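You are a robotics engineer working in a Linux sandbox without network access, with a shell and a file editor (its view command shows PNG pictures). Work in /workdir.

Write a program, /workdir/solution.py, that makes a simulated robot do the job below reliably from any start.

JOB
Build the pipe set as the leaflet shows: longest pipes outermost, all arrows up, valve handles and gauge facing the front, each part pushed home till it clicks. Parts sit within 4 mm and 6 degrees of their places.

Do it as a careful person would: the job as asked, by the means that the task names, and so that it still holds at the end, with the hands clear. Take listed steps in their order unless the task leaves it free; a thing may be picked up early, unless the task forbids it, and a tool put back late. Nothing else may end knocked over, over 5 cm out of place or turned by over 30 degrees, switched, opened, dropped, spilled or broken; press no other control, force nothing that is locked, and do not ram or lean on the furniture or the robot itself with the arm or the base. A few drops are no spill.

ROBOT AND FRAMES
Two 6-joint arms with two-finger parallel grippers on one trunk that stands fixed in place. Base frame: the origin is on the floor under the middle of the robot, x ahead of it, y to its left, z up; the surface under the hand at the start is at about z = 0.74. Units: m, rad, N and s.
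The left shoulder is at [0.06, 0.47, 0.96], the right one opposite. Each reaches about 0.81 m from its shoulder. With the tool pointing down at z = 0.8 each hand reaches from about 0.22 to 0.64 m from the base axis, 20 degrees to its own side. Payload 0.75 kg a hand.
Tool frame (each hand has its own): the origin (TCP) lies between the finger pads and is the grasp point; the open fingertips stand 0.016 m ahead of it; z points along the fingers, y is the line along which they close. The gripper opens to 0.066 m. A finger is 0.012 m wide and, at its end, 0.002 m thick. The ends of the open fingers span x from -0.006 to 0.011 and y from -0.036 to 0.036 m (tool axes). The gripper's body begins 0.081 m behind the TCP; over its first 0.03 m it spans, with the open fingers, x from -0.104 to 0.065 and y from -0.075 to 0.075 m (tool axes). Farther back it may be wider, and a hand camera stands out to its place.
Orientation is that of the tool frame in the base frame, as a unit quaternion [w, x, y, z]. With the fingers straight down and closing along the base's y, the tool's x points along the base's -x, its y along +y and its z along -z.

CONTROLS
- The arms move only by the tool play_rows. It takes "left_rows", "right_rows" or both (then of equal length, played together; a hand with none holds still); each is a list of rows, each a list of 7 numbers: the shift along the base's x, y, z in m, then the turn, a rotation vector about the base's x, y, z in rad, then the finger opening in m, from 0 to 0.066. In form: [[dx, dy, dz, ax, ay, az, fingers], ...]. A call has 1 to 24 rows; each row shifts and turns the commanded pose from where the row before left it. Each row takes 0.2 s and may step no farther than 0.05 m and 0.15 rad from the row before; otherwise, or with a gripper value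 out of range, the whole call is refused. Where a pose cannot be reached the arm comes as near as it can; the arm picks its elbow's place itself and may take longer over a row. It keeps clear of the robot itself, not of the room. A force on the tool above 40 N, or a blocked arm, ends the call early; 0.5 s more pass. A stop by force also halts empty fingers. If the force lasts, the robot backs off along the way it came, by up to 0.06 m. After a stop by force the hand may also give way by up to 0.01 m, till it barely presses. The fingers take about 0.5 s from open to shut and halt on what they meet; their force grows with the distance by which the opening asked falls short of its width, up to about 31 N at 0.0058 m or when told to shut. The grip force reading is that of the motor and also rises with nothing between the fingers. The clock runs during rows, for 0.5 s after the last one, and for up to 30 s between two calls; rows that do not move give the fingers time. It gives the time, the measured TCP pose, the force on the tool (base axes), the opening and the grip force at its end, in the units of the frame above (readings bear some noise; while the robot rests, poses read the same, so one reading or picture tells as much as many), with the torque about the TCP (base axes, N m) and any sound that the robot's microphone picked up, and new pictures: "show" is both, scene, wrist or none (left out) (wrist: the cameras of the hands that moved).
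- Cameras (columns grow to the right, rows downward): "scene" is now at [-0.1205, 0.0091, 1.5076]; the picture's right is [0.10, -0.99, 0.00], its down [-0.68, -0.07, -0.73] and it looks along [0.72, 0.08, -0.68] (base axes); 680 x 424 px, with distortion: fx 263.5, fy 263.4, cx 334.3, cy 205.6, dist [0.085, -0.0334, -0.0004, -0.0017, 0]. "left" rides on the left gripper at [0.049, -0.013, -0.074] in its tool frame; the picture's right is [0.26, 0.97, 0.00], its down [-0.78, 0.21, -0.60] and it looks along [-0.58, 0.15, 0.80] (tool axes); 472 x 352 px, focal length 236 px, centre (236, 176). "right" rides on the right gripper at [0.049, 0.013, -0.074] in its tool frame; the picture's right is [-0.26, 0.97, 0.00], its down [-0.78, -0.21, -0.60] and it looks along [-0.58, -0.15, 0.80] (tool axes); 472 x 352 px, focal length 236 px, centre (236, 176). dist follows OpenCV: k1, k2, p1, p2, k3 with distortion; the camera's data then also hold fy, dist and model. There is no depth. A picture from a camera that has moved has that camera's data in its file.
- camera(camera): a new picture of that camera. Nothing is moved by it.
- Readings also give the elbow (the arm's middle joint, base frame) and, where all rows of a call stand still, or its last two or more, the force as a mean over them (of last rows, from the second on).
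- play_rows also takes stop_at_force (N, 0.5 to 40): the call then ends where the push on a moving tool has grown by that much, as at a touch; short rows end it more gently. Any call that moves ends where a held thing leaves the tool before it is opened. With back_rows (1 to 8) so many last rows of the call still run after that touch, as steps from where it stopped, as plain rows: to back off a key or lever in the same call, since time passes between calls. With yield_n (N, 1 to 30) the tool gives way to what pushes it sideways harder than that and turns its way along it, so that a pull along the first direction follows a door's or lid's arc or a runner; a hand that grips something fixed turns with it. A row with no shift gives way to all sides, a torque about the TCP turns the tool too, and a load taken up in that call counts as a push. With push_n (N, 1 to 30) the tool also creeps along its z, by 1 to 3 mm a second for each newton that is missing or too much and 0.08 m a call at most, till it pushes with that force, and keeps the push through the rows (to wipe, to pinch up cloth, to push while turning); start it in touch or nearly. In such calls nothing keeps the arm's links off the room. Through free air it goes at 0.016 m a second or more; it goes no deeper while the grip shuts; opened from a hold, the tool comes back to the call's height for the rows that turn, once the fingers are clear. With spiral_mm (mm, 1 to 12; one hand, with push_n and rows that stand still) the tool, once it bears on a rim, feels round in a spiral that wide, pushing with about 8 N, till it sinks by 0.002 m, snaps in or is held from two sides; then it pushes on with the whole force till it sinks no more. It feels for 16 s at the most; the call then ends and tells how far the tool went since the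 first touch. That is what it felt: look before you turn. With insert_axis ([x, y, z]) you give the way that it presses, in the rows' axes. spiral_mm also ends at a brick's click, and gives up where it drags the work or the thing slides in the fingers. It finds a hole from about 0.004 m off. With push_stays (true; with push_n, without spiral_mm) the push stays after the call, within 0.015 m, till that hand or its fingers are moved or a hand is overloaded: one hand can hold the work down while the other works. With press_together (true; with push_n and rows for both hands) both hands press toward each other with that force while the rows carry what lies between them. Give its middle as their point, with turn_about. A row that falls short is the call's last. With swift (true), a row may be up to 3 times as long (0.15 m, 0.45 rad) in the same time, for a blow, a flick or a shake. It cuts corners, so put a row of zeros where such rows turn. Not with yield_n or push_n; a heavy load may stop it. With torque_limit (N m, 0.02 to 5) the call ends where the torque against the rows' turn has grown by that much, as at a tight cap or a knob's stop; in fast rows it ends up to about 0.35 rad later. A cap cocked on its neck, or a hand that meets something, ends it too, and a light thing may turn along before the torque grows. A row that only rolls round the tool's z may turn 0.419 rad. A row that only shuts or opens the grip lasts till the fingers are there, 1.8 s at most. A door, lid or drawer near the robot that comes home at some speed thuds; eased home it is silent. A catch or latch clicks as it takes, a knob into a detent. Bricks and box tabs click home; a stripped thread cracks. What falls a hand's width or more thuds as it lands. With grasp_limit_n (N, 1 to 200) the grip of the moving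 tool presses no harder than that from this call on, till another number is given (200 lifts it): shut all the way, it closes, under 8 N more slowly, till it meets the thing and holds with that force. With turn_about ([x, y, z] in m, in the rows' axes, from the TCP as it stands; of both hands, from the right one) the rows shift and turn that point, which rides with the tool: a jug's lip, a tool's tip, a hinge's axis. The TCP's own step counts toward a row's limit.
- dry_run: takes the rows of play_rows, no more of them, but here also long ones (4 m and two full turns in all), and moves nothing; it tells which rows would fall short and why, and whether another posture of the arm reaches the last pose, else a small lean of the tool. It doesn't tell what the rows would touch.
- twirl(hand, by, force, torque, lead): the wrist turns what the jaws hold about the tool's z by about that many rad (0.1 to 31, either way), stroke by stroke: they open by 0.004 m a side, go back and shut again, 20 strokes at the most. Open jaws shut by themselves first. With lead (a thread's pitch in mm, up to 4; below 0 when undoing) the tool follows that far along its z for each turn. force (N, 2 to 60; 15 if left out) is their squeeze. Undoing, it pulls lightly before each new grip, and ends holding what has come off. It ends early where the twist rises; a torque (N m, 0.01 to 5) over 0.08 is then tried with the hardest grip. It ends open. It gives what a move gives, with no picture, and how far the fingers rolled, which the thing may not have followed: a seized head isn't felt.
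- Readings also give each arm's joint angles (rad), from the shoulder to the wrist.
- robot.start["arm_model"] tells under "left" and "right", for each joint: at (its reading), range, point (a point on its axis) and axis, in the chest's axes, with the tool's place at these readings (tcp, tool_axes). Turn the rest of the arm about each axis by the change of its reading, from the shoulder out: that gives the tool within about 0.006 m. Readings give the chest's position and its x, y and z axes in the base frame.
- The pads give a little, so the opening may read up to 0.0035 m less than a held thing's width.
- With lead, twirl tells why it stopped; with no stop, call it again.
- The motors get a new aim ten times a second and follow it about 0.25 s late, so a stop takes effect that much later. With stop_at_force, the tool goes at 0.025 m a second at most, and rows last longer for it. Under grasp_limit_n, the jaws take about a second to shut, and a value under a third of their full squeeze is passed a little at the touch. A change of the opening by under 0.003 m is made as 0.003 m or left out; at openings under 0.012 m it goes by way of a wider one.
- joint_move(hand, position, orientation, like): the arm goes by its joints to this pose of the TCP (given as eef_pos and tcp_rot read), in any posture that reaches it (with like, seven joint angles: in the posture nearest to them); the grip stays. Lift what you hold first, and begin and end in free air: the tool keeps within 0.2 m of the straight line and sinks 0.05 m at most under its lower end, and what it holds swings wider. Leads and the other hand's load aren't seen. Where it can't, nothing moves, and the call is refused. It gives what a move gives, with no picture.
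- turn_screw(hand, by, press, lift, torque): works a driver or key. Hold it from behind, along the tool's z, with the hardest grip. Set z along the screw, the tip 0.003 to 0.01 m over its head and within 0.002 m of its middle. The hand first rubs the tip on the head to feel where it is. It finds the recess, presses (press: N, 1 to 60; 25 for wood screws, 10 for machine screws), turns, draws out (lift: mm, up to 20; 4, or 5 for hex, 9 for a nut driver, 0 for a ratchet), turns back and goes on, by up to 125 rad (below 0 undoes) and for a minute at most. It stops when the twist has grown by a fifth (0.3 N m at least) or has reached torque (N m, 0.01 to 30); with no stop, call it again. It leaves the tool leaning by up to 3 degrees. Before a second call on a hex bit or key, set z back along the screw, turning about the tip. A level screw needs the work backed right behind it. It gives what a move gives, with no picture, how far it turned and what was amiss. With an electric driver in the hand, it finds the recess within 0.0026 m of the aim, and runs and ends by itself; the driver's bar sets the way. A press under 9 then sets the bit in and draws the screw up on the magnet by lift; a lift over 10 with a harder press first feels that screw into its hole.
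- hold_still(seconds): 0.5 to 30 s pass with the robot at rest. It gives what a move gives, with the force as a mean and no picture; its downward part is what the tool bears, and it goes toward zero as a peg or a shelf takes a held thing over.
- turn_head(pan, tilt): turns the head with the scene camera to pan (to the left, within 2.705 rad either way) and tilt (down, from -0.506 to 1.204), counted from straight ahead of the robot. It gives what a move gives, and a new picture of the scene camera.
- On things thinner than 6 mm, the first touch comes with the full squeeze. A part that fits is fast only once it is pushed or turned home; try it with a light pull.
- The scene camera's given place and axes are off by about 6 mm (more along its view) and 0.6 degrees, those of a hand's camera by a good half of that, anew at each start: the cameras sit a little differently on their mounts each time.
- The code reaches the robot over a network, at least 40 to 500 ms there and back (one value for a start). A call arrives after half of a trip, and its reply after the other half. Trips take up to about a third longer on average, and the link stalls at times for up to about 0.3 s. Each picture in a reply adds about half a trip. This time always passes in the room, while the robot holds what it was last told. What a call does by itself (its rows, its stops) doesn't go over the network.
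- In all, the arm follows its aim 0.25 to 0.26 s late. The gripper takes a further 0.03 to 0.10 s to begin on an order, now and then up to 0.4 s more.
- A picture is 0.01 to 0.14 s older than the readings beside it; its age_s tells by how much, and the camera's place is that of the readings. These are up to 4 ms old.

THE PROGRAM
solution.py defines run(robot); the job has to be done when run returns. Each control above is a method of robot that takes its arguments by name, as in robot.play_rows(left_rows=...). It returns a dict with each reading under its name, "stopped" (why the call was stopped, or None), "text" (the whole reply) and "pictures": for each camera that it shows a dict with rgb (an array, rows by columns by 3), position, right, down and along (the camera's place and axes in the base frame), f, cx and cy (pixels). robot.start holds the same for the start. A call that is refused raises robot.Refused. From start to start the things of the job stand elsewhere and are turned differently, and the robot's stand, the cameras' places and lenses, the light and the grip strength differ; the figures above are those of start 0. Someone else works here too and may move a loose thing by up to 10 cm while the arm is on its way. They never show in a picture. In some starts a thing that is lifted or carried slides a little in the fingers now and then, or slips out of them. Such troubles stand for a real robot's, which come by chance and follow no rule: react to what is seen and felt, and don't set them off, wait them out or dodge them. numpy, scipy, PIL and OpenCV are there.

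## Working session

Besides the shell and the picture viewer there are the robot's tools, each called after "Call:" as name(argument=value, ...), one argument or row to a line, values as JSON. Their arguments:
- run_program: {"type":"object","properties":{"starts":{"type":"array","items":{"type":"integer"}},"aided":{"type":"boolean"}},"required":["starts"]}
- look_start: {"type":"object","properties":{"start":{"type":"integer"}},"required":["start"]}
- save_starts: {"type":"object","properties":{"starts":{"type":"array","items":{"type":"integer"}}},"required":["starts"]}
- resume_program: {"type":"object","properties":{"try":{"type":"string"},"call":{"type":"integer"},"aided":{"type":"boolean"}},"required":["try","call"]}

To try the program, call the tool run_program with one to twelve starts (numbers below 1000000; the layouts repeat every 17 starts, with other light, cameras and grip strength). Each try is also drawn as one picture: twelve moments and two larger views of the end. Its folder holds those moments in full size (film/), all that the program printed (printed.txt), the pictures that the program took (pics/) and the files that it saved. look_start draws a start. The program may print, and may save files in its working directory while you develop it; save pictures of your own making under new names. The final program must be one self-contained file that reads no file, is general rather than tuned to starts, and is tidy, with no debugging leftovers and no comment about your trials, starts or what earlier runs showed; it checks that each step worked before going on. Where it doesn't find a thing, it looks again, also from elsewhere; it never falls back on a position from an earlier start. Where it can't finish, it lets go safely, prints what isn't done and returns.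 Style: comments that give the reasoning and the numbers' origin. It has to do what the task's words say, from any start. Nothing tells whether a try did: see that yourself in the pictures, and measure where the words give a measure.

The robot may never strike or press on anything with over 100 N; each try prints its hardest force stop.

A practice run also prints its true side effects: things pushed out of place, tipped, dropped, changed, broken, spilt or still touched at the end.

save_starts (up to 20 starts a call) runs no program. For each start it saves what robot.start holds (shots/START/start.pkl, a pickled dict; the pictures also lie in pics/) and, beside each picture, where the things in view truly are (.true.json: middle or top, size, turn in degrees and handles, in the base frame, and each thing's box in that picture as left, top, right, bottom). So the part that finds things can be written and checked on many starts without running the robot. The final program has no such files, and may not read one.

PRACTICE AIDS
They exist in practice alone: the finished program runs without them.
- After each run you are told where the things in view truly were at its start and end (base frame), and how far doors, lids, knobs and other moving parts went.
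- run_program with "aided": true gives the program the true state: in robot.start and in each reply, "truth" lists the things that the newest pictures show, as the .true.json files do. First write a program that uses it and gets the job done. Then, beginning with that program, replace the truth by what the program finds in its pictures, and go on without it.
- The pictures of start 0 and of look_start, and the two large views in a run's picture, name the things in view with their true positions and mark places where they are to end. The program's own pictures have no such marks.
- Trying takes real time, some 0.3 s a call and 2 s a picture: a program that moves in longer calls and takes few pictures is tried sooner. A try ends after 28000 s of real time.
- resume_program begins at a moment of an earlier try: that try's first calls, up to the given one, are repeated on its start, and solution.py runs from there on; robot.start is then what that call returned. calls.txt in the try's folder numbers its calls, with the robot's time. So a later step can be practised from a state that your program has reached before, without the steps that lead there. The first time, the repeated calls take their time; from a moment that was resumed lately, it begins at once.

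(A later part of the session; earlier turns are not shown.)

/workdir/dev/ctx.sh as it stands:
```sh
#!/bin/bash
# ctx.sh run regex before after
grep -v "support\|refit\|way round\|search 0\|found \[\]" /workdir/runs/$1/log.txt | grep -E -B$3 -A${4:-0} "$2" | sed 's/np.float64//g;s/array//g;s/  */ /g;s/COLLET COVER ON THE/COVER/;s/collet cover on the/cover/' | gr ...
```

```bash
cd /workdir/dev; W=200 ./ctx.sh 028_start145 'TROUBLE.*rim' 22 1 | head -70; W=200 ./ctx.sh 028_start149 'TROUBLE' 12 2 | head -70
```

```text
 137 361s check [-0.3 0. -0.1 0.5 0.1 -0. ]
 144 382s inspect 2 [-0.7 0.8 1.8] [-0. 0. 0.]
 144 382s LONG PLASTIC PIPE pick left 3.46 pitch 60 at [-0. -0. 95.] q [-0.5 0.7 1.6 1. 1.4 -2.4]
 149 392s at [-0.3 0.3 0.4 0.2 0.1 0.2] [-4.3 1. 2.7]
 150 394s width 13.0 15.0 30.1
 152 396s LONG PLASTIC PIPE seat left 2.5 pitch 65 at [-1.6 2.7 94.8] q [-0.6 1.1 0.8 -1.2 0.6 1.4]
 155 411s watch 0.87
 157 416s miss [-0.2 -6. 40.5 -3.4 -2.5 -0.6]
 159 419s miss [-0.4 1.1 28.4 0.4 -0.1 -0.4]
 161 422s miss [-0.6 -1.4 30.7 -0.1 -0.1 -0.3]
 163 425s miss [ 1.4 -0.8 32.1 0.1 -0.3 -0. ]
 165 428s miss [ 1. 0.2 29.9 -0.1 -0.4 0.1]
 166 430s down 18 [ 2.2 -1.3 28.2 -0.6 -0.6 0. ] [-13. 9.2 6.6]
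 167 435s wiggled [ 2.4 3.2 28.2 -0.1 -0.2 -0.3] [ 17.5 -13.5 -3.7]
 168 437s down 18 [ 4.4 0.7 28.2 -0.8 -0.6 0.1] [-3.6 4.2 6.7]
 169 442s wiggled [ 2.1 2.8 28.4 -0.1 -0.3 0. ] [ 17.4 -12.6 -2.5]
 170 444s down 18 [ 4.7 -0.8 28.3 -0.4 -0.8 0.1] [-14. 10.3 3.9]
 170 444s TROUBLE the long plastic pipe caught on the rim
 180 476s LONG PLASTIC PIPE seat left 3.21 pitch 62 at [-1.3 2.3 94.9] q [-0.6 1.1 0.7 -1. 0.6 1.2]
 182 488s watch 0.9
 184 492s miss [-5. 5.8 42.8 3.3 1.6 0.4]
 186 496s miss [-1.1 1.7 30.1 -0.3 -0.1 0.2]
 188 499s miss [-0.4 0.3 30.7 -0.1 -0.1 -0.1]
 189 500s down 18 [ 1.4 -3.1 30.2 -1.1 -0.4 0.1] [-9.9 7.9 8.9]
 190 506s wiggled [ 1.3 1. 30.3 -0.2 -0.2 -0. ] [ 15.9 -11.4 -2.7]
 191 507s down 18 [ 3.3 -2.2 30.6 -0.9 -0.5 0.3] [-0.9 2.6 8.4]
 192 513s wiggled [ 0.8 0.7 30.5 -0.2 -0.4 0.1] [ 13.8 -10.4 -3.9]
 193 514s down 18 [ 3. -1.9 30.2 -1. -0.9 0.3] [-8.3 7. 8.1]
 193 514s TROUBLE the long plastic pipe caught on the rim
 201 535s LONG PLASTIC PIPE set_down left 1.32 pitch 65 at [-2.8 -0.1 94.7] q [-1.1 0.7 1.7 1.7 0.9 -2.3]
 114 308s miss [ 1.3 -1. 27.2 -0.1 -0.2 -0.3]
 116 311s miss [-1.6 -0.2 28.4 0. 0.4 0.1]
 118 314s miss [ 0.9 -0. 30.9 0. 0.2 -0. ]
 119 316s down 18 [ 0.4 3.4 27. 0.9 0.1 0.2] [-4.4 4.6 4.6]
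 120 321s wiggled [ 1.5 -2.9 23.6 -0.2 0. 0.1] [ 0.6 -2.9 -3.9]
 121 323s down 18 [ 1.1 2.6 26.5 0.7 -0. 0.1] [-12.1 16.2 5.7]
 122 328s wiggled [ 1.5 -1.2 22.5 0.1 0.1 0.1] [ 13.8 -19.8 -7. ]
 123 330s down 18 [ 1.3 0.5 19.2 0.1 -0.1 -0.2] [-12.3 17.1 3.7]
 124 331s down 5 [ 1. 1.5 9.2 0.3 0.1 -0.2] [ 2. -1.9 5.2]
 125 333s down 0 [ 1.3 1.6 4.4 0.4 -0. -0.1] [ 0.5 -0.1 5.2]
 126 334s TROUBLE a row fell short
 128 336s resync left [-0.3 0.4 -3.3 7.1 -1.8 -5.1]
 136 361s BLUE TAPED COPPER PIPE set_down left 5.2 pitch 60 at [-1.5 -1.8 58.4] q [-0.8 0.8 1.5 -1.5 0.9 2.2]
--
 237 592s watch 0.94
 239 598s miss [-2. -4.6 39.4 2.4 -0.9 0.4]
 241 602s miss [-0.9 -1. 29.3 -0.7 -0.1 0.3]
 243 605s miss [ 0.7 -0.1 29.6 -0.6 -0. -0.2]
 244 607s down 18 [ 0.9 2.7 27.8 0.8 -0.5 0.1] [-1.6 2.6 6.5]
 245 612s wiggled [-0.5 -1.4 27.5 0.4 -0. 0.1] [ 7.1 -14.1 -5.2]
 246 614s down 18 [-0.9 2.3 27.7 0.7 -0. 0.2] [-4.7 13.6 8.3]
 247 619s wiggled [-0.6 -1.5 27.6 0.5 0.1 -0.1] [ 5.1 -11.3 -5.6]
 248 621s down 18 [-0.6 1.9 27.7 0.8 -0.4 0.2] [-5.6 13.5 8.3]
 248 621s TROUBLE the long plastic pipe caught on the rim
 257 646s LONG PLASTIC PIPE seat left 2.71 pitch 75 at [ 1.1 0.7 82.8] q [-1. 1.1 0.9 -1.8 0.5 2. ]
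 259 658s watch 0.97
--
 621 1503s heard snap
 621 1503s push 13 [ 2. -0.7 1.1 0.2 0. -0. ] [ 1.2 1.1 19.7]
 625 1508s check [-1.5 1. 1.2 0.9 1. -0. ]
 632 1526s inspect 2 [ 0.8 -0.9 0.4] [ 0.1 0.1 -0.1]
 632 1526s BLUE TAPED PLASTIC PIPE pick left 3.1 pitch 60 at [-0. -0. 49.] q [ 0. 0.7 1.7 -0.9 1.4 2.6]
 636 1537s at [-0.6 -0.7 -0.8 -0. 0.1 -0. ] [2.4 1.3 2.7]
 637 1538s width 12.8 15.0 30.2
 639 1541s BLUE TAPED PLASTIC PIPE seat left 3.16 pitch 63 at [ 1. 1.7 49.7] q [-1. 1. 0.6 -0.8 0.6 0.9]
 641 1548s watch 0.87
 643 1552s miss [ 1.8 -0.3 39.1 3.7 -0.7 0.1]
 643 1552s TROUBLE the left arm cannot reach along that line
 652 1583s BLUE TAPED PLASTIC PIPE seat left 2.92 pitch 59 at [ 0.4 2.6 51.4] q [-1. 1. 0.7 -0.2 0.5 0.2]
 654 1594s watch 0.87
```

```bash
cd /workdir/dev; cat s/p1_maths.py s/p3_arms.py
```

```text
"""Builds the push-fit pipe set of the leaflet with two soft arms and their hand cameras.

1. Both hands look over the table. The pictures calibrate the arms and show where everything is.
2. If the board bars the way to a part, or its sockets are out of reach, it is drawn aside.
3. Each part, in the leaflet's order, is looked at closely, picked up, passed to the other hand or
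   set down where its grip has to change, lined up under both cameras and pushed till it clicks.
4. After any trouble the hands back off, the place is looked at again and the step is planned anew.
"""
import itertools
import re
from contextlib import contextmanager, suppress
from dataclasses import dataclass, replace
from functools import cached_property

import cv2
import numpy as np
from scipy.ndimage import binary_erosion
from scipy.sparse.csgraph import dijkstra
from scipy.spatial import ConvexHull, cKDTree
from scipy.spatial.transform import Rotation

# ----------------------------------------------------------------------------------------------
# Poses. A pose is a 4 x 4 matrix; the helpers also take stacks of them. Units: m, rad, N.
# ----------------------------------------------------------------------------------------------

MM, DEG = 1e-3, np.pi / 180
X, Y, Z = np.eye(3)
RNG = np.random.default_rng(0)
LOG = CHECK = lambda *a: None  #D


def norm(v):
    return np.linalg.norm(v, axis=-1)


def unit(v):
    return v / (norm(v)[..., None] + 1e-12)


def rot(v):
    """Rotation vector to matrix."""
    v = np.asarray(v, float)
    return Rotation.from_rotvec(v.reshape(-1, 3)).as_matrix().reshape(v.shape + (3,))


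def rotvec(R):
    return Rotation.from_matrix(R.reshape(-1, 3, 3)).as_rotvec().reshape(R.shape[:-1])


def spin(axis, angle):
    """Rotation about the coordinate axis number 0, 1 or 2."""
    R = np.zeros(np.shape(angle) + (3, 3))
    j, k = (axis + 1) % 3, (axis + 2) % 3
    R[..., axis, axis] = 1
    R[..., j, j] = R[..., k, k] = np.cos(angle)
    R[..., k, j] = np.sin(angle)
    R[..., j, k] = -R[..., k, j]
    return R


def along(axis):
    """A rotation that takes z to the given direction."""
    z = unit(np.asarray(axis, float))
    x = unit(np.cross(Y if abs(z[1]) < 0.9 else Z, z))
    return np.column_stack([x, np.cross(z, x), z])


def pose(p=(0, 0, 0), R=np.eye(3)):
    T = np.zeros(np.broadcast_shapes(np.shape(p)[:-1], np.shape(R)[:-2]) + (4, 4))
    T[..., :3, :3], T[..., :3, 3], T[..., 3, 3] = R, p, 1
    return T


def inv(T):
    R = np.swapaxes(T[..., :3, :3], -1, -2)
    return pose(-(R @ T[..., :3, 3:])[..., 0], R)


def apply(T, points):
    """Points of a frame in its parent frame; a stack of poses gives a stack of point sets."""
    points = np.asarray(points)
    shift = T[..., None, :3, 3] if points.ndim > 1 else T[..., :3, 3]
    return points @ np.swapaxes(T[..., :3, :3], -1, -2) + shift


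def moved(T, twist, pivot):
    """T shifted by twist[:3] and turned by twist[3:] about the pivot, all in the parent frame."""
    R = rot(twist[..., 3:])
    return pose(pivot + twist[..., :3] - (R @ pivot[..., None])[..., 0], R) @ T


def angle_between(a, b):
    return np.arccos(np.clip((unit(a) * unit(b)).sum(-1), -1, 1))


def turn_between(a, b):
    """The least turn, as a rotation vector, that takes direction a to b."""
    return unit(np.cross(a, b)) * angle_between(a, b)[..., None]


def thinned(points, gap):
    """Indices that keep one point in each cube of that size."""
    return np.unique(np.floor(points / gap).astype(int) @ [1, 1 << 20, 1 << 40], return_index=True)[1]


# ----------------------------------------------------------------------------------------------
# Kinematics. The lengths and ranges are those of robot.start["arm_model"]. Joints: waist,
# shoulder, elbow, forearm roll, wrist pitch, hand roll.
# ----------------------------------------------------------------------------------------------

SHOULDER = {"left": np.array([0.06, 0.47, 0.96]), "right": np.array([0.06, -0.47, 0.96])}
UPPER_ARM, FOREARM, HAND = np.array([0.06, 0, 0.3]), 0.3, 0.1997
FLANGE_TO_TOOL = spin(1, np.pi / 2)
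# Rows are Cartesian, and the arm tracks them badly with a straight wrist or elbow. So the wrist
# pitch stays on its positive side and the elbow a little bent.
Q_LOW = np.array([-1.7, -1.5, 0.42, -2.9, 0.30, -2.9])
Q_HIGH = np.array([1.7, 1.23, 2.95, 2.9, 2.10, 2.9])


def chain(side, q):
    """A point on each joint's axis, the axes, and the tool pose."""
    q = np.moveaxis(np.asarray(q), -1, 0)
    R, frames = np.eye(3), []
    for axis, angle in zip((2, 1, 1, 0, 1, 0), (q[0], q[1], q[2] - np.pi / 2, q[3], q[4], q[5])):
        R = R @ spin(axis, angle)
        frames.append((R, R[..., axis]))
    elbow = SHOULDER[side] + frames[1][0] @ UPPER_ARM
    wrist = elbow + FOREARM * frames[3][1]
    shoulder = np.broadcast_to(SHOULDER[side], elbow.shape)
    return (np.stack([shoulder, shoulder, elbow, wrist, wrist, wrist], -2),
            np.stack([axis for _, axis in frames], -2),
            pose(wrist + HAND * R[..., 0], R @ FLANGE_TO_TOOL))


def tool_pose(side, q):
    return chain(side, q)[2]


def jacobian(side, q, point=None):
    """How a point of the tool (the TCP if none is given) shifts and turns with each joint."""
    origins, axes, T = chain(side, q)
    lever = (T[:3, 3] if point is None else point) - origins
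    return np.hstack([np.cross(axes, lever), axes]).T


def joints_for(side, T):
    """Inverse kinematics, elbow up. Beyond reach the elbow comes out straight, so out of range."""
    R = T[..., :3, :3] @ FLANGE_TO_TOOL.T
    w = T[..., :3, 3] - HAND * R[..., 0] - SHOULDER[side]
    a, b, d = norm(UPPER_ARM), FOREARM, norm(w)
    waist = np.arctan2(w[..., 1], w[..., 0])
    lean = np.arccos(w[..., 2] / d) - np.arccos(np.clip((a * a + d * d - b * b) / (2 * a * d), -1, 1))
    shoulder = lean - np.arctan2(UPPER_ARM[0], UPPER_ARM[2])
    elbow = lean + np.arccos(np.clip((d * d - a * a - b * b) / (2 * a * b), -1, 1)) - shoulder
    M = np.swapaxes(spin(2, waist) @ spin(1, shoulder + elbow - np.pi / 2), -1, -2) @ R
    return np.stack([waist, shoulder, elbow, np.arctan2(M[..., 1, 0], -M[..., 2, 0]),
                     np.arccos(np.clip(M[..., 0, 0], -1, 1)), np.arctan2(M[..., 0, 1], M[..., 0, 2])], -1)


def leeway(q):
    """How far the nearest joint is from the end of its range; below 0 the pose is out of reach."""
    return np.minimum(q - Q_LOW, Q_HIGH - q).min(-1)


def tool_axes(azimuth, pitch):
    """Fingers leaning from straight down by pitch towards the azimuth, closing level, camera below."""
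    return spin(2, azimuth) @ spin(1, np.pi - np.asarray(pitch))
# ----------------------------------------------------------------------------------------------
# The arms. Paths are planned in true joint angles and sent as rows that make up for the joints'
# offsets, sag and friction.
# ----------------------------------------------------------------------------------------------

WIDE, EMPTY = 0.066, 0.005  # finger openings; no part is thinner than 13 mm
# Fitted to where the joints come to rest after moves in free air. A joint stops short of its aim
# by its sag and by its band of friction; the second rows are per N m of the arm's own weight on it.
# The bands are taken on the low side, so that corrections close in rather than swing.
SAG = np.array([(0, -3, -3.5, -1, -0.5, 0), (0, -2.4, -1.2, -12.5, -11.6, -8.9)]) * 1e-3
BAND = np.array([(4.2, 1.5, 6, 1.5, 1, 3), (0, 1.35, 0, 2, 0, 0)]) * 1e-3
STIFFNESS = np.array([90, 205, 215, 40, 95, 20])  # N m / rad
# The most that is planned for one row: two thirds of the limits, which leaves room for the above.
ROW_SHIFT, ROW_TURN = 0.034, 0.11


class Trouble(Exception):
    """A step did not go as planned; the caller looks again and tries anew."""


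def from_quaternion(q):
    return Rotation.from_quat(np.roll(q, -1)).as_matrix()


def twist_between(A, B):
    """Shift and turn, in base axes, that take pose A to pose B."""
    return np.concatenate([B[..., :3, 3] - A[..., :3, 3],
                           rotvec(B[..., :3, :3] @ np.swapaxes(A[..., :3, :3], -1, -2))], -1)


def lag(side, q, going=0):
    """How far each joint's aim must lie from q, for joints that are going up (1), down (-1) or neither."""
    origins, axes, T = chain(side, q)
    # Rough masses of the upper arm, the forearm and the hand, and how many joints bear each.
    lumps = ((0.8, origins[1:3].mean(0), 2), (0.7, origins[2:4].mean(0), 3), (0.9, apply(T, (-0.015, 0, -0.12)), 6))
    weight = sum((np.cross(at - origins, -9.8 * mass * Z) * axes).sum(1) * (np.arange(6) < n) for mass, at, n in lumps)
    return SAG[0] + SAG[1] * weight + going * (BAND[0] + BAND[1] * abs(weight))


class Arm:
    def __init__(self, side, reply):
        self.side = side
        self.signs = np.array([-1, 1, 1, -1, 1, -1]) if side == "left" else np.ones(6)  # it reads mirrored
        self.errors = np.zeros(12)  # of the six joint readings, then of the camera's mount
        self.opening, self.held, self.palette = WIDE, None, Palette()
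        self.release = WIDE  # the opening that lets go of what it holds
        self.hold = WIDE     # the width that the fingers read when they took hold of it
        self.fumbles = 0     # the troubles since it last took hold of something
        self.way_out = None  # while it is in a tight spot: the pose to which it backs off
        self.read(reply)
        picture = reply["pictures"][side]
        axes = rot(rotvec(np.column_stack([picture[k] for k in ("right", "down", "along")])))
        self.mount = inv(tool_pose(side, self.reading)) @ pose(picture["position"], axes)
        self.assume(self.reading + lag(side, self.q))

    def read(self, reply):
        q = np.delete(reply[self.side + "_joint angles"], 2) * self.signs
        T = pose(reply[self.side + "_eef_pos"], from_quaternion(reply[self.side + "_tcp_rot"]))
        # The angles are rounded to 1 mrad but the position to 0.1 mm, so that sharpens them.
        weight = 1 / np.repeat([1e-4, 1e-3, 5e-4], [3, 3, 6])
        A = np.vstack([jacobian(self.side, q), np.eye(6)]) * weight[:, None]
        b = np.r_[twist_between(tool_pose(self.side, q), T), np.zeros(6)] * weight
        self.reading = q + np.linalg.lstsq(A, b, rcond=None)[0]
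        self.force = np.array(reply.get(self.side + "_mean force", reply[self.side + "_ft_force"]))
        self.torque = np.array(reply[self.side + "_torque"])
        self.width = reply[self.side + "_gripper_width"]
        self.squeeze = reply[self.side + "_gripper_force"]  #D

    @property
    def q(self):
        return self.reading + self.errors[:6]

    @property
    def T(self):
        return tool_pose(self.side, self.q)

    @property
    def has_lost(self):
        """Whether its part has slipped out. Where that was a cover, the fingers may have shut on the pipe in it."""
        return self.held is not None and self.width < max(EMPTY, self.hold - 11 * MM)

    def camera(self):
        """The camera's pose in the tool frame."""
        return moved(self.mount, self.errors[6:], self.mount[:3, 3])

    def assume(self, aim):
        """Take this as the motors' aim, from which the next rows count."""
        self.aim, (self.bias, self.going, self.unsent) = aim, np.zeros((3, 6))
        self.adrift = False  # whether the aim has been lost track of

    def break_off(self, unplayed, stopped):
        """Work out roughly where the aim is: at the last row that was played or, after a stop, where the torques tell."""
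        T = tool_pose(self.side, self.aim)
        for row in np.array(unplayed)[::-1]:
            T = moved(T, -row[:6], T[:3, 3])
        self.aim, self.adrift = joints_for(self.side, T), True
        if stopped:
            self.aim = self.reading + lag(self.side, self.q) - self.give(self.force, self.torque)

    def give(self, force, torque=(0, 0, 0), point=None):
        """How far the joints' aim must lie ahead for the tool to press that hard."""
        return jacobian(self.side, self.q, point).T @ np.r_[force, torque] / STIFFNESS

    def rows_to(self, aim):
        n = 1
        while True:
            T = tool_pose(self.side, np.linspace(self.aim, aim, n + 1))
            steps = twist_between(T[:-1], T[1:])
            if norm(steps[:, :3]).max() < 0.049 and norm(steps[:, 3:]).max() < 0.148:
                # The robot rounds rows to four places. What that cuts off is carried on, or it would add up to millimetres.
                sums = self.unsent + np.cumsum(steps, 0)
                self.aim, self.unsent = aim, sums[-1] - sums[-1].round(4)
                return [[*map(float, step), self.opening] for step in np.diff(sums.round(4), axis=0, prepend=0)]
            n += 1

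    def rows_along(self, path, loads=0):
        """Rows through the path's joint angles, each joint aimed ahead in the way that it is going."""
        rows, turned_at = [], self.q
        for q, load in zip(path, np.broadcast_to(loads, np.shape(path))):
            moves = abs(q - turned_at) > 0.7e-3
            self.going = np.where(moves, np.sign(q - turned_at), self.going)
            turned_at = np.where(moves, q, turned_at)
            rows += self.rows_to(q - self.errors[:6] + lag(self.side, q, self.going) + self.bias + load)
        return rows

    def learn(self, wanted):
        """Allow from now on for half of what a move in free air missed by."""
        self.bias = np.clip(self.bias + np.clip(0.5 * (wanted - self.q), -0.004, 0.004), -0.02, 0.02)

    def rest(self, n):
        return [[0, 0, 0, 0, 0, 0, self.opening]] * n

    def line(self, *poses):
        """Joint angles along straight lines from here through the poses."""
        T = [self.T]
        for B in poses:
            A, step = T[-1], twist_between(T[-1], B)
            share = np.linspace(0, 1, int(norm(step[:3]) / 0.005) + 3)[1:, None]
            T += list(moved(A, share * step, A[:3, 3]))
        Q = joints_for(self.side, np.array(T))
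        if leeway(Q[1:]).min() < min(leeway(self.q), 0) - 0.12 or abs(np.diff(Q, axis=0)).max() > 0.6:
            raise Trouble("the %s arm cannot reach along that line" % self.side)
        return Q


def paced(side, Q, row_shift=ROW_SHIFT):
    """One point of a finely divided joint path for each row, easing in and out."""
    T = tool_pose(side, Q)
    steps = twist_between(T[:-1], T[1:])
    rows = np.max([norm(steps[:, :3]) / row_shift, norm(steps[:, 3:]) / ROW_TURN,
                   abs(np.diff(Q, axis=0)).max(1) / 0.16], 0) + 1e-6
    done = np.r_[0, np.cumsum(rows)]
    n = int(np.ceil(done[-1])) + 2
    speed = np.minimum(np.minimum(np.arange(n), np.arange(n)[::-1]) + 1, 3)
    at = np.cumsum(speed) / speed.sum() * done[-1]
    return np.column_stack([np.interp(at, done, column) for column in Q.T])


class Rig:
    """The robot, with the state of both arms."""

    def __init__(self, robot):
        self.robot = robot
        self.arms = [Arm(side, robot.start) for side in SHOULDER]
        self.clicked = False

    def other(self, arm):
        return self.arms[arm is self.arms[0]]

    def note(self, reply):
        for arm in self.arms:
            arm.read(reply)
        self.clicked |= any(sound in str(reply.get("heard")) for sound in ("snap", "click"))
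        LOG('      heard', reply["heard"]) if reply.get("heard") else 0  #D
        return reply

    def play(self, rows, **options):
        """Play rows ({arm: rows}) in as few calls as may be."""
        n = max(map(len, rows.values()))
        rows = {arm: its + arm.rest(n - len(its)) for arm, its in rows.items()}
        for part in np.array_split(np.arange(n), -(-n // 24)):
            begin, end, stopped = part[0], part[-1] + 1, None
            try:
                sent = {arm.side + "_rows": its[begin:end] for arm, its in rows.items()}
                reply = self.note(self.robot.play_rows(**sent, **options))
                stopped, short = reply["stopped"], re.search(r"row (\d+).*short by", reply["text"])
                problem, end = ("a row fell short", begin + int(short[1])) if short else (stopped, end)
            except self.robot.Refused as refusal:
                problem, end = str(refusal), begin
            if any(arm.has_lost for arm in self.arms):
                problem = "the part has slipped out"
            if problem:
                for arm, its in rows.items():
                    arm.break_off(its[end:], stopped)
                raise Trouble(problem)
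        return reply

    def follow(self, paths):
        """Move through free air along paced paths ({arm: path})."""
        self.play({arm: arm.rows_along(path) + arm.rest(1) for arm, path in paths.items()})
        for arm, path in paths.items():
            arm.learn(path[-1])

    def straight(self, arm, *poses, speed=0.02):
        self.follow({arm: paced(arm.side, arm.line(*poses), speed)})

    def settle(self, arm, goal):
        """Small moves, till the tool is about as near to its goal as friction allows, or rests on something."""
        for _ in range(3):
            if arm.force[2] > 10:  # in free air, friction makes it read up to 7 N
                return self.relax(arm)
            if norm(goal[:3, 3] - arm.T[:3, 3]) < 1.2 * MM:
                return
            self.follow({arm: np.tile(arm.line(goal)[-1], (3, 1))})

    def relax(self, arm):
        """Aim the motors at where the joints are, so that the tool stops pressing."""
        arm.going = np.zeros(6)
        self.play({arm: arm.rows_along([arm.q]) + arm.rest(1)})

    def set_opening(self, arm, opening):
        arm.opening = float(np.clip(opening, 0, WIDE))
        self.play({arm: arm.rest(2)})

    def jump(self, arm, q):
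        """A joint move. Unlike rows it names a pose outright, so the aim is known exactly after it."""
        aim = q - arm.errors[:6] + lag(arm.side, q)
        T = tool_pose(arm.side, aim)
        try:
            self.note(self.robot.joint_move(
                hand=arm.side, position=T[:3, 3].tolist(), like=np.insert(aim * arm.signs, 2, 0).tolist(),
                orientation=np.roll(Rotation.from_matrix(T[:3, :3]).as_quat(), 1).tolist()))
            arm.assume(aim)
        except self.robot.Refused:
            self.follow({arm: paced(arm.side, np.linspace(arm.q, q, 20))})

    def pictures(self, *arms):
        """Views of these arms' cameras, all from the same moment."""
        reply = self.play({arm: arm.rest(1) for arm in arms}, show="wrist")
        return [View(reply["pictures"][arm.side], arm, self.other(arm)) for arm in arms]
```

```bash
cd /workdir/dev; for r in 026 027 028; do echo == $r; cat ../runs/${r}_*/log.txt | grep TROUBLE | sed 's/.*TROUBLE //; s/the .* is not where it was/NOT WHERE/; s/the .* caught on the rim/RIM/; s/the .* did not click/NOCLICK/' | sort | uniq -c | sort -rn | head -12; done; grep -h "RIM\|caught on" ../runs/02[5-8]_*/log.txt | sed 's/.*TROUBLE //' | sort | uniq -c
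```

```text
== 026
      6 NOT WHERE
      5 NOCLICK
      3 the part has slipped out
      1 the left arm cannot reach along that line
      1 a row fell short
      1 RIM
== 027
     14 RIM
      9 NOT WHERE
      6 the check valve is nowhere to be seen
      4 the part has slipped out
      2 the board is nowhere to be seen
      2 NOCLICK
      1 the blue service valve lies another way than planned
      1 the blue service valve is held another way than planned
      1 a row fell short
== 028
      7 NOT WHERE
      3 RIM
      1 the left arm cannot reach along that line
      1 a row fell short
      1 the blue taped copper pipe caught on the rim
      1 the blue taped plastic pipe caught on the rim
      2 the check valve caught on the rim
      1 the collet cover on the long plastic pipe caught on the rim
      9 the gauge caught on the rim
      1 the long copper pipe caught on the rim
      5 the long plastic pipe caught on the rim
      2 the red service valve caught on the rim
```

```bash
cd /workdir/dev; cat s/p9_grips.py s/p7_space.py
```

```text
# ----------------------------------------------------------------------------------------------
# Planning how to hold a part. Where no grip serves both to pick it up and to put it in, it is
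# passed to the other hand or set down on the table on the way.
# ----------------------------------------------------------------------------------------------

PAD_X = 3 * MM      # the middle of the pads lies this far from the TCP, towards the camera
STAND_OFF = 0.045   # the fingers come and go in a straight line over this distance
LIFT = 0.035        # clears the pipe stand's holes, which are 21 mm deep
HOVER = 0.015       # the first gap between a part and what it goes in
LEAST_ROOM = 2.5 * MM
SET_DOWN_COST, PASSING_COST = 4, 3.5  # a poor grip costs about 1, a tight fit for the hand about as much
TURNS = np.arange(24) * 15 * DEG


@dataclass
class Grips:
    """Tool poses in a part's frame. Those in one row are the same but for the part's symmetry."""
    T: np.ndarray
    width: np.ndarray
    opening: np.ndarray
    cost: np.ndarray


@dataclass(eq=False)
class Part(Thing):
    sites: list = ()            # to grip: (middle, lines along which the fingers may close, width, cost), in mm
    base: Thing = None          # what it goes in or on
    seat: np.ndarray = None     # its pose there, in that thing's frame
    travel: float = DEPTH * MM  # from the first touch to home
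    crown: np.ndarray = None    # where on its top the fingertips can press it home
    wings: list = ()            # the sides to which its handle or dial stands out
    off: np.ndarray = None      # how far from home it was seen after it had clicked and been let go

    def roll_sight(self, d):
        """How well its turn about its own z shows, from 0 to 1, to a camera in the direction d (its own axes)."""
        sights = [(1 - (d @ np.cross(Z, wing)) ** 2) * (d @ wing > -0.5) for wing in self.wings]
        return np.max(sights, 0) if sights else 1

    def variants(self, T):
        """Tool poses in the part's frame that come to the same as T."""
        return T[..., None, :, :] if self.front else pose(R=spin(2, TURNS)) @ T[..., None, :, :]

    @cached_property
    def grips(self):
        return self.find_grips(TURNS, (4, 11))

    @cached_property
    def fine_grips(self):
        return self.find_grips(spread(2 * np.pi, 6 * DEG), (5, 10, 13))

    def find_grips(self, pitches, depths):
        """All grips in which only the pads touch it, each with the least opening that gets the fingers on and off.

        A depth tells how far ahead of the TCP the site lies; the nearer to the fingertips, the less sure the hold.
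        """
        T, rows = [], []
        for (middle, lines, width, cost), depth in itertools.product(self.sites, depths):
            R = np.vstack([along(line) @ spin(0, np.pi / 2) @ spin(1, pitches) for line in lines])
            T.append(pose(np.array(middle) * MM, R) @ pose((-PAD_X, 0, -depth * MM)))
            rows += [(width * MM, cost + ((depth - 4) / 9) ** 2)] * len(R)
        T, (width, cost), tree = np.vstack(T), np.transpose(rows), tree_of(self.shape.points)
        if not self.front:
            T = pose(R=spin(2, RNG.uniform(0, TURNS[1], len(T)))) @ T  # so that their variants fill each other's gaps
        # The fingers must be clear all the way as they shut, of a valve's handle for one.
        unsolved = np.all([room_among(tree, hand_balls(T, width + 2 * gap), 5 * MM) > min(gap, 3 * MM) - 0.7 * MM
                           for gap in np.array([0, 2, 4, 6.5, 9]) * MM], 0)
        opening = np.zeros(len(T))
        for wider in np.array([13, 21, 30]) * MM:
            tried, room = np.minimum(width + wider, WIDE), np.where(unsolved, 5 * MM, -1)
            for back in np.linspace(0, STAND_OFF, 4):
                room = room_among(tree, hand_balls(T @ pose(-back * Z), tried), room)
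            opening[room > 4 * MM], unsolved = tried[room > 4 * MM], unsolved & (room <= 4 * MM)
        return Grips(*(x[opening > 0] for x in (self.variants(T), width, opening, cost)))


def awkwardness(q, T):
    """The cost of working in a posture: near a joint's limit, or with the camera not looking from below."""
    return np.where(leeway(q) > 0.08, 2 * np.exp(-leeway(q).clip(0) / 0.14) + 0.6 * abs(T[..., 2, 0] + 0.7), np.inf)


def tightness(space, T, width, opening, rise):
    """The cost of coming to each tool pose with open fingers and of rising from it with the part, or the reverse."""
    cost, q = np.zeros(len(T)), joints_for(space.arm.side, T)
    room = np.full(len(T), 12 * MM)
    stages = [(T @ pose(-back * Z), opening, 0) for back in np.linspace(0, STAND_OFF, 4)]
    # Shut on the part, the fingers are bound to be near what it sits in.
    stages += [(pose(up[:, None] * Z) @ T, width, 2 * MM) for up in np.linspace(0, rise, 4)]
    for stage, fingers, allowed in stages:
        Q = joints_for(space.arm.side, stage)
        cost[(leeway(Q) < 0.03) | (abs(Q - q).max(1) > 0.9)] = np.inf
        left = (room > LEAST_ROOM) & (cost == 0)
        if left.any():
            room[left] = np.minimum(room[left], space.room(Q[left], fingers[left]) + allowed)
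    cost += 3 * np.exp(-leeway(Q).clip(0) / 0.07)  # a part is lined up at the top, where the arm is stretched most
    return np.where(room > LEAST_ROOM, cost + 2.5 * np.exp(-room.clip(0) / (4 * MM)), np.inf)


def meeting(spaces, giver, grip, width, opening, offers):
    """A place over the table where one hand, with that grip, can pass a part to the other.

    The offers are grips (with their costs) from which the taker can put it in. Gives the cost,
    the part's pose, and the taker's grip, width and opening.
    """
    arms = [spaces[giver].arm, spaces[1 - giver].arm]
    backs = pose(-np.linspace(0, STAND_OFF, 4)[:, None] * Z)
    swept = tree_of(np.vstack([apply(grip, hand_skin(width)), *apply(grip @ backs, hand_skin(opening))]))
    G, (wide, shut, cost) = offers.T.reshape(-1, 4, 4), np.repeat([offers.opening, offers.width, offers.cost], offers.T.shape[1], 1)
    room = room_among(swept, hand_balls(G, shut), 15 * MM)
    for back in backs:
        room = room_among(swept, hand_balls(G @ back, wide), room)
    cost = np.where(room > 6 * MM, cost + 2 * np.exp(-room.clip(0) / (6 * MM)), np.inf)
    for k in np.argsort(cost + RNG.uniform(0, 0.3, len(cost)))[:min(4, np.isfinite(cost).sum())]:
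        n, side = 1500, np.sign(SHOULDER[arms[0].side][1])
        R = tool_axes(-side * RNG.uniform(0, 2, n), RNG.uniform(0, 1.9, n)) @ spin(2, RNG.uniform(-np.pi, np.pi, n))
        places = pose(RNG.uniform((spaces[0].edge + 0.08, -0.15, 0.9), (0.5, 0.15, 1.12), (n, 3)), R) @ inv(grip)
        Q = np.array([joints_for(arm.side, places[:, None] @ g @ backs[[0, -1]]) for arm, g in zip(arms, (grip, G[k]))])
        ease = np.where(abs(Q[:, :, 0] - Q[:, :, 1]).max((0, 2)) < 0.6, leeway(Q).min((0, 2)), 0)
        for i in np.argsort(-np.minimum(ease, 0.45) + 0.2 * places[:, 2, 3])[:12]:
            links = [tree_of(arm_skin(arm.side, q[i, 0], WIDE)[-2 * len(LINK_SKIN):]) for arm, q in zip(arms, Q)]
            if ease[i] > 0.12 and all(
                    min(space.room(q[i], WIDE, enough=0.04).min(), tree.query(arm_skin(space.arm.side, q[i, 0], WIDE)[::9])[0].min())
                    > 0.03 for space, q, tree in zip((spaces[giver], spaces[1 - giver]), Q, links[::-1])):
                return cost[k] + PASSING_COST, places[i], G[k], shut[k], wide[k]
    return (np.inf,)


def cheapest(legs, resting, holding):
    """The least costs of having the part at each rest and in each grip, by putting it down and taking it up."""
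    for _ in range(3):
        holding = np.minimum(holding, (resting[:, None, None] + legs).min(0))
        resting = np.r_[resting[:2], np.minimum(resting, (holding + legs).min((1, 2)) + SET_DOWN_COST)[2:]]
    return resting, holding


@dataclass
class Move:
    """What to do next: the arm is to pick, seat, set down or take over the part, which is then at that pose."""
    kind: str
    arm: Arm
    place: np.ndarray
    grip: np.ndarray
    width: float
    opening: float
    cost: float
    rise: float = 0


class Planner:
    """Finds the cheapest way of a part to its seat.

    The rests are its pose now, its seat, and places on the table; the rises tell how high it is
    lifted from each. cost[rest, arm, grip, variant] starts as a hopeful guess, and the room round
    the hand is checked only where that promises most. Daring adds chance, so that a way that
    has failed is not taken for ever.
    """

    def __init__(self, spaces, part, rests, rises, daring=0):
        self.spaces, self.arms, self.rests, self.rises = spaces, [space.arm for space in spaces], rests, rises
        self.grips = part.fine_grips if spaces[0].brush else part.grips
        self.holder = part.parent if part.parent in self.arms else None
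        if self.holder:
            as_held = (part.variants(inv(part.local)), self.holder.width + 2 * MM, self.holder.release, 0)
            self.grips = Grips(*(np.concatenate([old, [new]]) for old, new in zip(vars(self.grips).values(), as_held)))
        self.cost = np.full((len(rests), 2, *self.grips.T.shape[:2]), np.inf)
        for rest, cost in zip(rests, self.cost):
            T = rest @ self.grips.T
            above = apply(T, HAND_CORNERS)[..., 2].min(-1) > TABLE_Z - 0.01
            for a, arm in enumerate(self.arms):
                cost[a][above] = awkwardness(joints_for(arm.side, T[above]), T[above])
        self.cost += (self.grips.cost + daring * RNG.exponential(size=(2, len(self.grips.T))))[..., None] / 2
        # At the seat, the hand's own camera should see the part's turn, and what it goes in: below one side of its foot.
        foot = part.shape.points[part.shape.points[:, 2] < MM]
        mouths = foot[[foot[:, 0].argmin(), foot[:, 0].argmax()]] - 0.025 * Z
        for a, arm in enumerate(self.arms):
            cameras, blind = (self.grips.T @ arm.camera()).reshape(-1, 4, 4), True
            for mouth in mouths:
                hidden = cast(mouth, unit(cameras[:, :3, 3] - mouth), [(part.shape.solids, np.eye(4))])[2] >= 0
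                spot = apply(inv(cameras), mouth)
                blind &= hidden | (abs(spot[:, :2]) > (0.9, 0.68) * spot[:, 2:]).any(1)
            lacks = 1.5 * blind + 0.8 * (1 - part.roll_sight(unit(cameras[:, :3, 3] - part.middle)))
            self.cost[1, a] += lacks.reshape(self.grips.T.shape[:2])
        self.checked = np.isinf(self.cost)

    def check(self, promise):
        """Add the tightness to the entries with the best promise among those not yet checked."""
        promise = np.where(self.checked, np.inf, promise).ravel()
        some = np.argpartition(promise, 200)[:200]
        r, a, k, s = np.unravel_index(some[np.isfinite(promise[some])], self.cost.shape)
        for n in set(a):
            i = r[a == n], n, k[a == n], s[a == n]
            self.cost[i] += tightness(self.spaces[n], self.rests[i[0]] @ self.grips.T[i[2:]],
                                      self.grips.width[i[2]], self.grips.opening[i[2]], self.rises[i[0]])
            self.checked[i] = True

    def picking_cost(self, lean=np.pi):
        """The cost of the best grip where the part is now, with fingers that are at most so far from pointing down."""
        only = np.full(self.cost.shape, np.inf)
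        only[0, :, angle_between((self.rests[0] @ self.grips.T)[..., :3, 2], -Z) <= lean] = 0
        while not (self.checked | np.isinf(only)).flat[(self.cost + only).argmin()]:
            self.check(self.cost + only)
        return (self.cost + only).min()

    def offers(self, a):
        """The best grips with which that arm can seat the part."""
        only = np.full(self.cost.shape[:2] + (1, 1), np.inf)
        only[1, a] = 0
        for _ in range(3):
            self.check(self.cost + only)
        cost = np.where(self.checked[1, a], self.cost[1, a], np.inf).min(1) + self.grips.cost / 2
        k = np.argsort(cost)[:600 // self.grips.T.shape[1]]
        return Grips(self.grips.T[k], self.grips.width[k], self.grips.opening[k], cost[k])

    def best_move(self, aside=False):
        """The first move of the cheapest way to the seat, or aside to any of the other rests."""
        grips, nowhere = self.grips, np.full(len(self.rests), np.inf)
        start, goal, holding = nowhere.copy(), nowhere.copy(), np.full(self.cost.shape[1:3], np.inf)
        goal[np.s_[2:] if aside else 1] = 0
        if self.holder:
            holding[self.arms.index(self.holder), -1] = 0
        else:
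            start[0] = 0
        # What it takes to finish from each grip by way of the other hand; a guess till a meeting is planned.
        offers, meetings, passing = [] if aside else [self.offers(1), self.offers(0)], {}, np.full_like(holding, np.inf)
        for a, offer in enumerate(offers):
            passing[a] = PASSING_COST + offer.cost.min() + 1.5
        for _ in range(200):
            guess = self.cost + 0.5 * ~self.checked
            to_rest, to_grip = cheapest(guess.min(-1), start, holding)
            from_rest, from_grip = cheapest(guess.min(-1), goal, passing)
            taking = guess + (to_rest[:, None, None] + from_grip)[..., None]
            putting = guess + (to_grip + from_rest[:, None, None])[..., None]
            total, through = (to_grip + from_grip).min(), np.minimum(taking, putting)
            a, k = np.unravel_index((to_grip + passing).argmin(), passing.shape)
            if np.isinf(total):
                break
            if (through[~self.checked] < total + 1e-6).any():
                self.check(through)
            elif (to_grip + passing)[a, k] < total + 1e-6 and (a, k) not in meetings:
                meetings[a, k] = meeting(self.spaces, a, grips.T[k, 0], grips.width[k], grips.opening[k], offers[a])
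                passing[a, k] = meetings[a, k][0]
            else:
                break
        if self.holder:
            a, k = self.arms.index(self.holder), len(grips.T) - 1
            ways = np.where(self.checked[:, a, k], putting[:, a, k], np.inf)
            if meetings.get((a, k), [np.inf])[0] < ways.min():
                return Move("take_over", self.arms[1 - a], *meetings[a, k][1:], meetings[a, k][0])
            r, s = np.unravel_index(ways.argmin(), ways.shape)
        else:
            r, ways = 0, np.where(self.checked[0], taking[0], np.inf)
            a, k, s = np.unravel_index(ways.argmin(), ways.shape)
        return Move(("pick", "seat", "set_down")[min(r, 2)], self.arms[a], self.rests[r],
                    grips.T[k, s], grips.width[k], grips.opening[k], ways.min(), self.rises[r])
# ----------------------------------------------------------------------------------------------
# Keeping clear. Obstacles are points on surfaces; the arm that moves is a set of balls.
# ----------------------------------------------------------------------------------------------

PLATFORM_X, PLATFORM_Z = 0.18, 0.83  # the front and the top of the robot's own stand
COLUMN_RADIUS, COLUMN_Z = 0.1, 1.0   # the foot of each arm on it
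UNSEEN_X, UNSEEN_Y = 0.3, 0.605      # the survey does not look beside the robot, where a wall may stand
LINK_RADIUS, LINK_CORE = 0.04, 0.025  # round an arm with its motors, and round its bare tubes
BODY_MARGIN = 4 * MM
HAND_SKIN, FINGER_SKIN, LINK_SKIN = (s.points[thinned(s.points, gap * MM)] for s, gap in (
    (Shape(HAND_SOLIDS), 8), (Shape(FINGERS[1]), 3), (Shape(LINK), 15)))


def hand_skin(opening):
    finger = FINGER_SKIN + Y * opening / 2
    return np.vstack([HAND_SKIN, finger, finger * [1, -1, 1]])


def arm_skin(side, q, opening):
    links = [apply(T, LINK_SKIN) for _, T in robot_solids(side, q, opening)[3:]]
    return np.vstack([apply(tool_pose(side, q), hand_skin(opening)), *links])


def hand_balls(T, opening):
    """The balls of the hand's body and of its fingers, each as (centres, radii), for a stack of poses."""
    finger = FINGER_BALLS[:, :3] + np.reshape(opening, (-1, 1, 1)) * Y / 2
    return [(apply(T, BODY_BALLS[:, :3]), BODY_BALLS[:, 3] + BODY_MARGIN),
            (apply(T, np.concatenate([finger, finger * [1, -1, 1]], 1)), np.tile(FINGER_BALLS[:, 3], 2))]


def tree_of(points):
    return cKDTree(points, leafsize=32, balanced_tree=False)


def room_among(tree, groups, room):
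    """Cut down room, one number for each pose, to the gap between its balls and the tree's points."""
    room = room + np.zeros(len(groups[0][0]))
    for centres, radii in groups:
        left = room > -5 * MM  # those that are hopeless already need no more work
        if left.any():
            gaps = tree.query(centres[left], distance_upper_bound=np.max(radii) + room.max())[0] - radii
            room[left] = np.minimum(room[left], gaps.min(1))
    return room


def front_edge(evidence):
    """The x at which the table begins; nearer than that, the pictures show the floor."""
    grid, votes = np.mgrid[PLATFORM_X:0.4:0.01, -0.45:0.45:0.015].T, 0
    for k, seen in enumerate(evidence.seen):
        at, visible = evidence.look_up(k, np.insert(grid, 2, TABLE_Z, -1))
        votes += (visible * np.where(seen[at] == TABLE, 1, -1)).sum(0)
    return grid[0, np.argmin(np.cumsum(votes) - votes), 0]


def strange_obstacles(evidence):
    """Points on whatever else stands behind and beside the work: the leaflet, walls, other kits.

    They stand where the pictures show neither table nor a known thing, and reach as high as
    no picture sees past them.
    """
    step = 0.015
    cells = np.mgrid[0.2:0.95:step, -0.85:0.85:step, TABLE_Z + 0.004:1.15:step].transpose(1, 2, 3, 0)
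    clear, strange = np.zeros((2, *cells.shape[:3]), bool)
    for k, (seen, shown) in enumerate(zip(evidence.seen, evidence.shown)):
        at, visible = evidence.look_up(k, cells)
        bare = cv2.erode(((seen == TABLE) | (seen == shown) & (shown == WOOD)).astype(np.uint8), np.ones((2, 2))) > 0
        clear |= visible & bare[at]
        strange |= visible & ~bare[at] & np.isin(shown[at], (TABLE, OTHER))
    # Near the robot, what is not table is the floor beyond its edge.
    outskirts = (cells[..., 0, 0] > 0.45) | (abs(cells[..., 0, 1]) > 0.57) & (cells[..., 0, 0] > 0.29)
    ground = cv2.morphologyEx((strange[..., 0] & ~clear[..., 0] & outskirts).astype(np.uint8), cv2.MORPH_OPEN, np.ones((3, 3)))
    solid = np.logical_and.accumulate(~clear, 2) & (cv2.dilate(ground, np.ones((2, 2)))[..., None] > 0)
    return cells[solid & ~binary_erosion(solid, border_value=1)]


class Space:
    """All that one arm has to keep clear of. Where nothing else helps, the margins to things shrink by brush."""

    def __init__(self, arm, points, table, edge, brush):
        self.arm, self.tree, self.table, self.edge, self.brush = arm, tree_of(points), table, edge, brush

    def room(self, Q, opening, load=None, enough=12 * MM):
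        """The least gap round the arm, and round the points of its load (tool axes), in each posture."""
        joints, axes, T = chain(self.arm.side, Q)
        links = np.concatenate([np.linspace(joints[:, k], joints[:, k + 1], 7, axis=1)[:, 1:] for k in (1, 2)], 1)
        bend = joints[:, 2] - UPPER_ARM[0] * unit(np.cross(axes[:, 1], joints[:, 2] - joints[:, 1]))  # behind the elbow
        hand = hand_balls(T, opening) + ([] if load is None else [(apply(T, load), 2 * MM)])
        groups = [*hand, (links, LINK_RADIUS), (bend[:, None], LINK_CORE)]
        # The hand can fold back onto its own arm; the last stretch of the forearm is meant to be near it.
        body, radii = hand[0]
        gaps = [norm(body[:, ::3, None] - links[:, None, :-2]).min(2) - radii[::3] - LINK_CORE]
        for centres, radii in hand:
            off_axis = norm((centres - SHOULDER[self.arm.side])[..., :2])
            gaps.append(np.maximum(off_axis - COLUMN_RADIUS, centres[..., 2] - COLUMN_Z) - radii)
        for centres, radii in groups:
            x, y, z = np.moveaxis(centres, -1, 0)
            height = (centres - self.table[:3, 3]) @ self.table[:3, 2] + 2 * MM  # brushing the table does no harm
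            gaps += [gap - radii for gap in (height, np.maximum(x - PLATFORM_X, z - PLATFORM_Z),
                                             np.maximum(x - UNSEEN_X, UNSEEN_Y - abs(y)))]
        room = np.minimum(enough, np.hstack(gaps).min(1))
        return room_among(self.tree, [(centres, radii - self.brush) for centres, radii in groups], room)

    def route(self, goal, opening, load=None):
        """A paced path from here to the goal: the roomiest that is found, and the slower the tighter it is."""
        for room in np.array([25, 16, 10, 6, 3]) * MM:
            way = self.waypoints(goal, opening, load, room)
            if way is not None:
                return np.vstack([paced(self.arm.side, np.linspace(a, b, 20), 9 * MM + room) for a, b in zip(way, way[1:])])
        raise Trouble("there is no clear way for the %s arm" % self.arm.side)

    def waypoints(self, goal, opening, load, room):
        """Postures from here to the goal, such that straight joint moves between them keep that room.

        The shortest way through random postures is checked leg by leg, and legs that fail are struck off.
        """
        side, ends = self.arm.side, np.array([self.arm.q, goal])
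        T, end_room = tool_pose(side, ends), self.room(ends, opening, load, room)

        def spare(Q):
            """The room beyond what is needed. Near both ends it may be as tight as it is there."""
            away = np.array([norm(apply(tool_pose(side, Q), HAND_CORNERS) - apply(end, HAND_CORNERS)).max(1) for end in T])
            needed = np.minimum((end_room[:, None] - 1.5 * MM + 4 * room * away).min(0), room - 1e-6)
            return self.room(Q, opening, load, room) - needed

        # From either end: up, back along the fingers, towards the shoulder and a little to any side.
        near = T[RNG.integers(2, size=200)]
        ways = [1.2 * Z, -near[:, :3, 2], unit(SHOULDER[side] - near[:, :3, 3]), 0.5 * RNG.normal(size=(200, 3))]
        near[:, :3, 3] += sum(way * RNG.uniform(0, 0.55, (200, 1)) ** 3 for way in ways)
        nodes = joints_for(side, near)
        nodes[120:, 3:] = ends[0, 3:] + RNG.uniform(size=(80, 3)) * (ends[1, 3:] - ends[0, 3:])
        nodes[170:, :3] = posture(self.arm, 0.33, 0.37, 1.08, 0, 0)[:3] + RNG.normal(0, (0.5, 0.25, 0.25), (30, 3))
        nodes = nodes[leeway(nodes) > 0]
        nodes = np.vstack([ends, nodes[spare(nodes) >= 0]])
        lengths = norm((nodes[:, None] - nodes) * JOINT_LEVERS) + 1e-9
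        costs, passed = lengths + 0.03, set()
        for _ in range(80):
            before = dijkstra(costs, indices=1, return_predecessors=True)[1]
            if before[0] < 0:
                break
            way = [0]
            while way[-1] != 1:
                way.append(before[way[-1]])
            for a, b in set(zip(way, way[1:])) - passed:
                Q = np.linspace(nodes[a], nodes[b], int(lengths[a, b] / 0.012) + 5)
                gaps = spare(Q)
                if gaps.min() < 0:
                    # Other legs that pass near the worst posture are likely to fail as well, so they are tried later.
                    off = (nodes - Q[gaps.argmin()]) * JOINT_LEVERS
                    squares = (off ** 2).sum(1)[:, None]
                    ahead = (squares - off @ off.T) / lengths
                    nearest = np.clip(ahead, 0, lengths)
                    costs += 0.2 * np.exp(-(squares - 2 * ahead * nearest + nearest ** 2) / 0.08 ** 2)
                    costs[a, b] = costs[b, a] = np.inf
                    break
                passed.add((a, b))
            else:
                return nodes[way]


HAND_CORNERS = np.array([(0, 0, 16), (-122, 0, -96), (63, 0, -70), (0, 76, -72), (0, -76, -72)]) * MM
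JOINT_LEVERS = np.array([0.6, 0.6, 0.45, 0.2, 0.2, 0.13])  # about how far the hand moves for a radian of each joint
```

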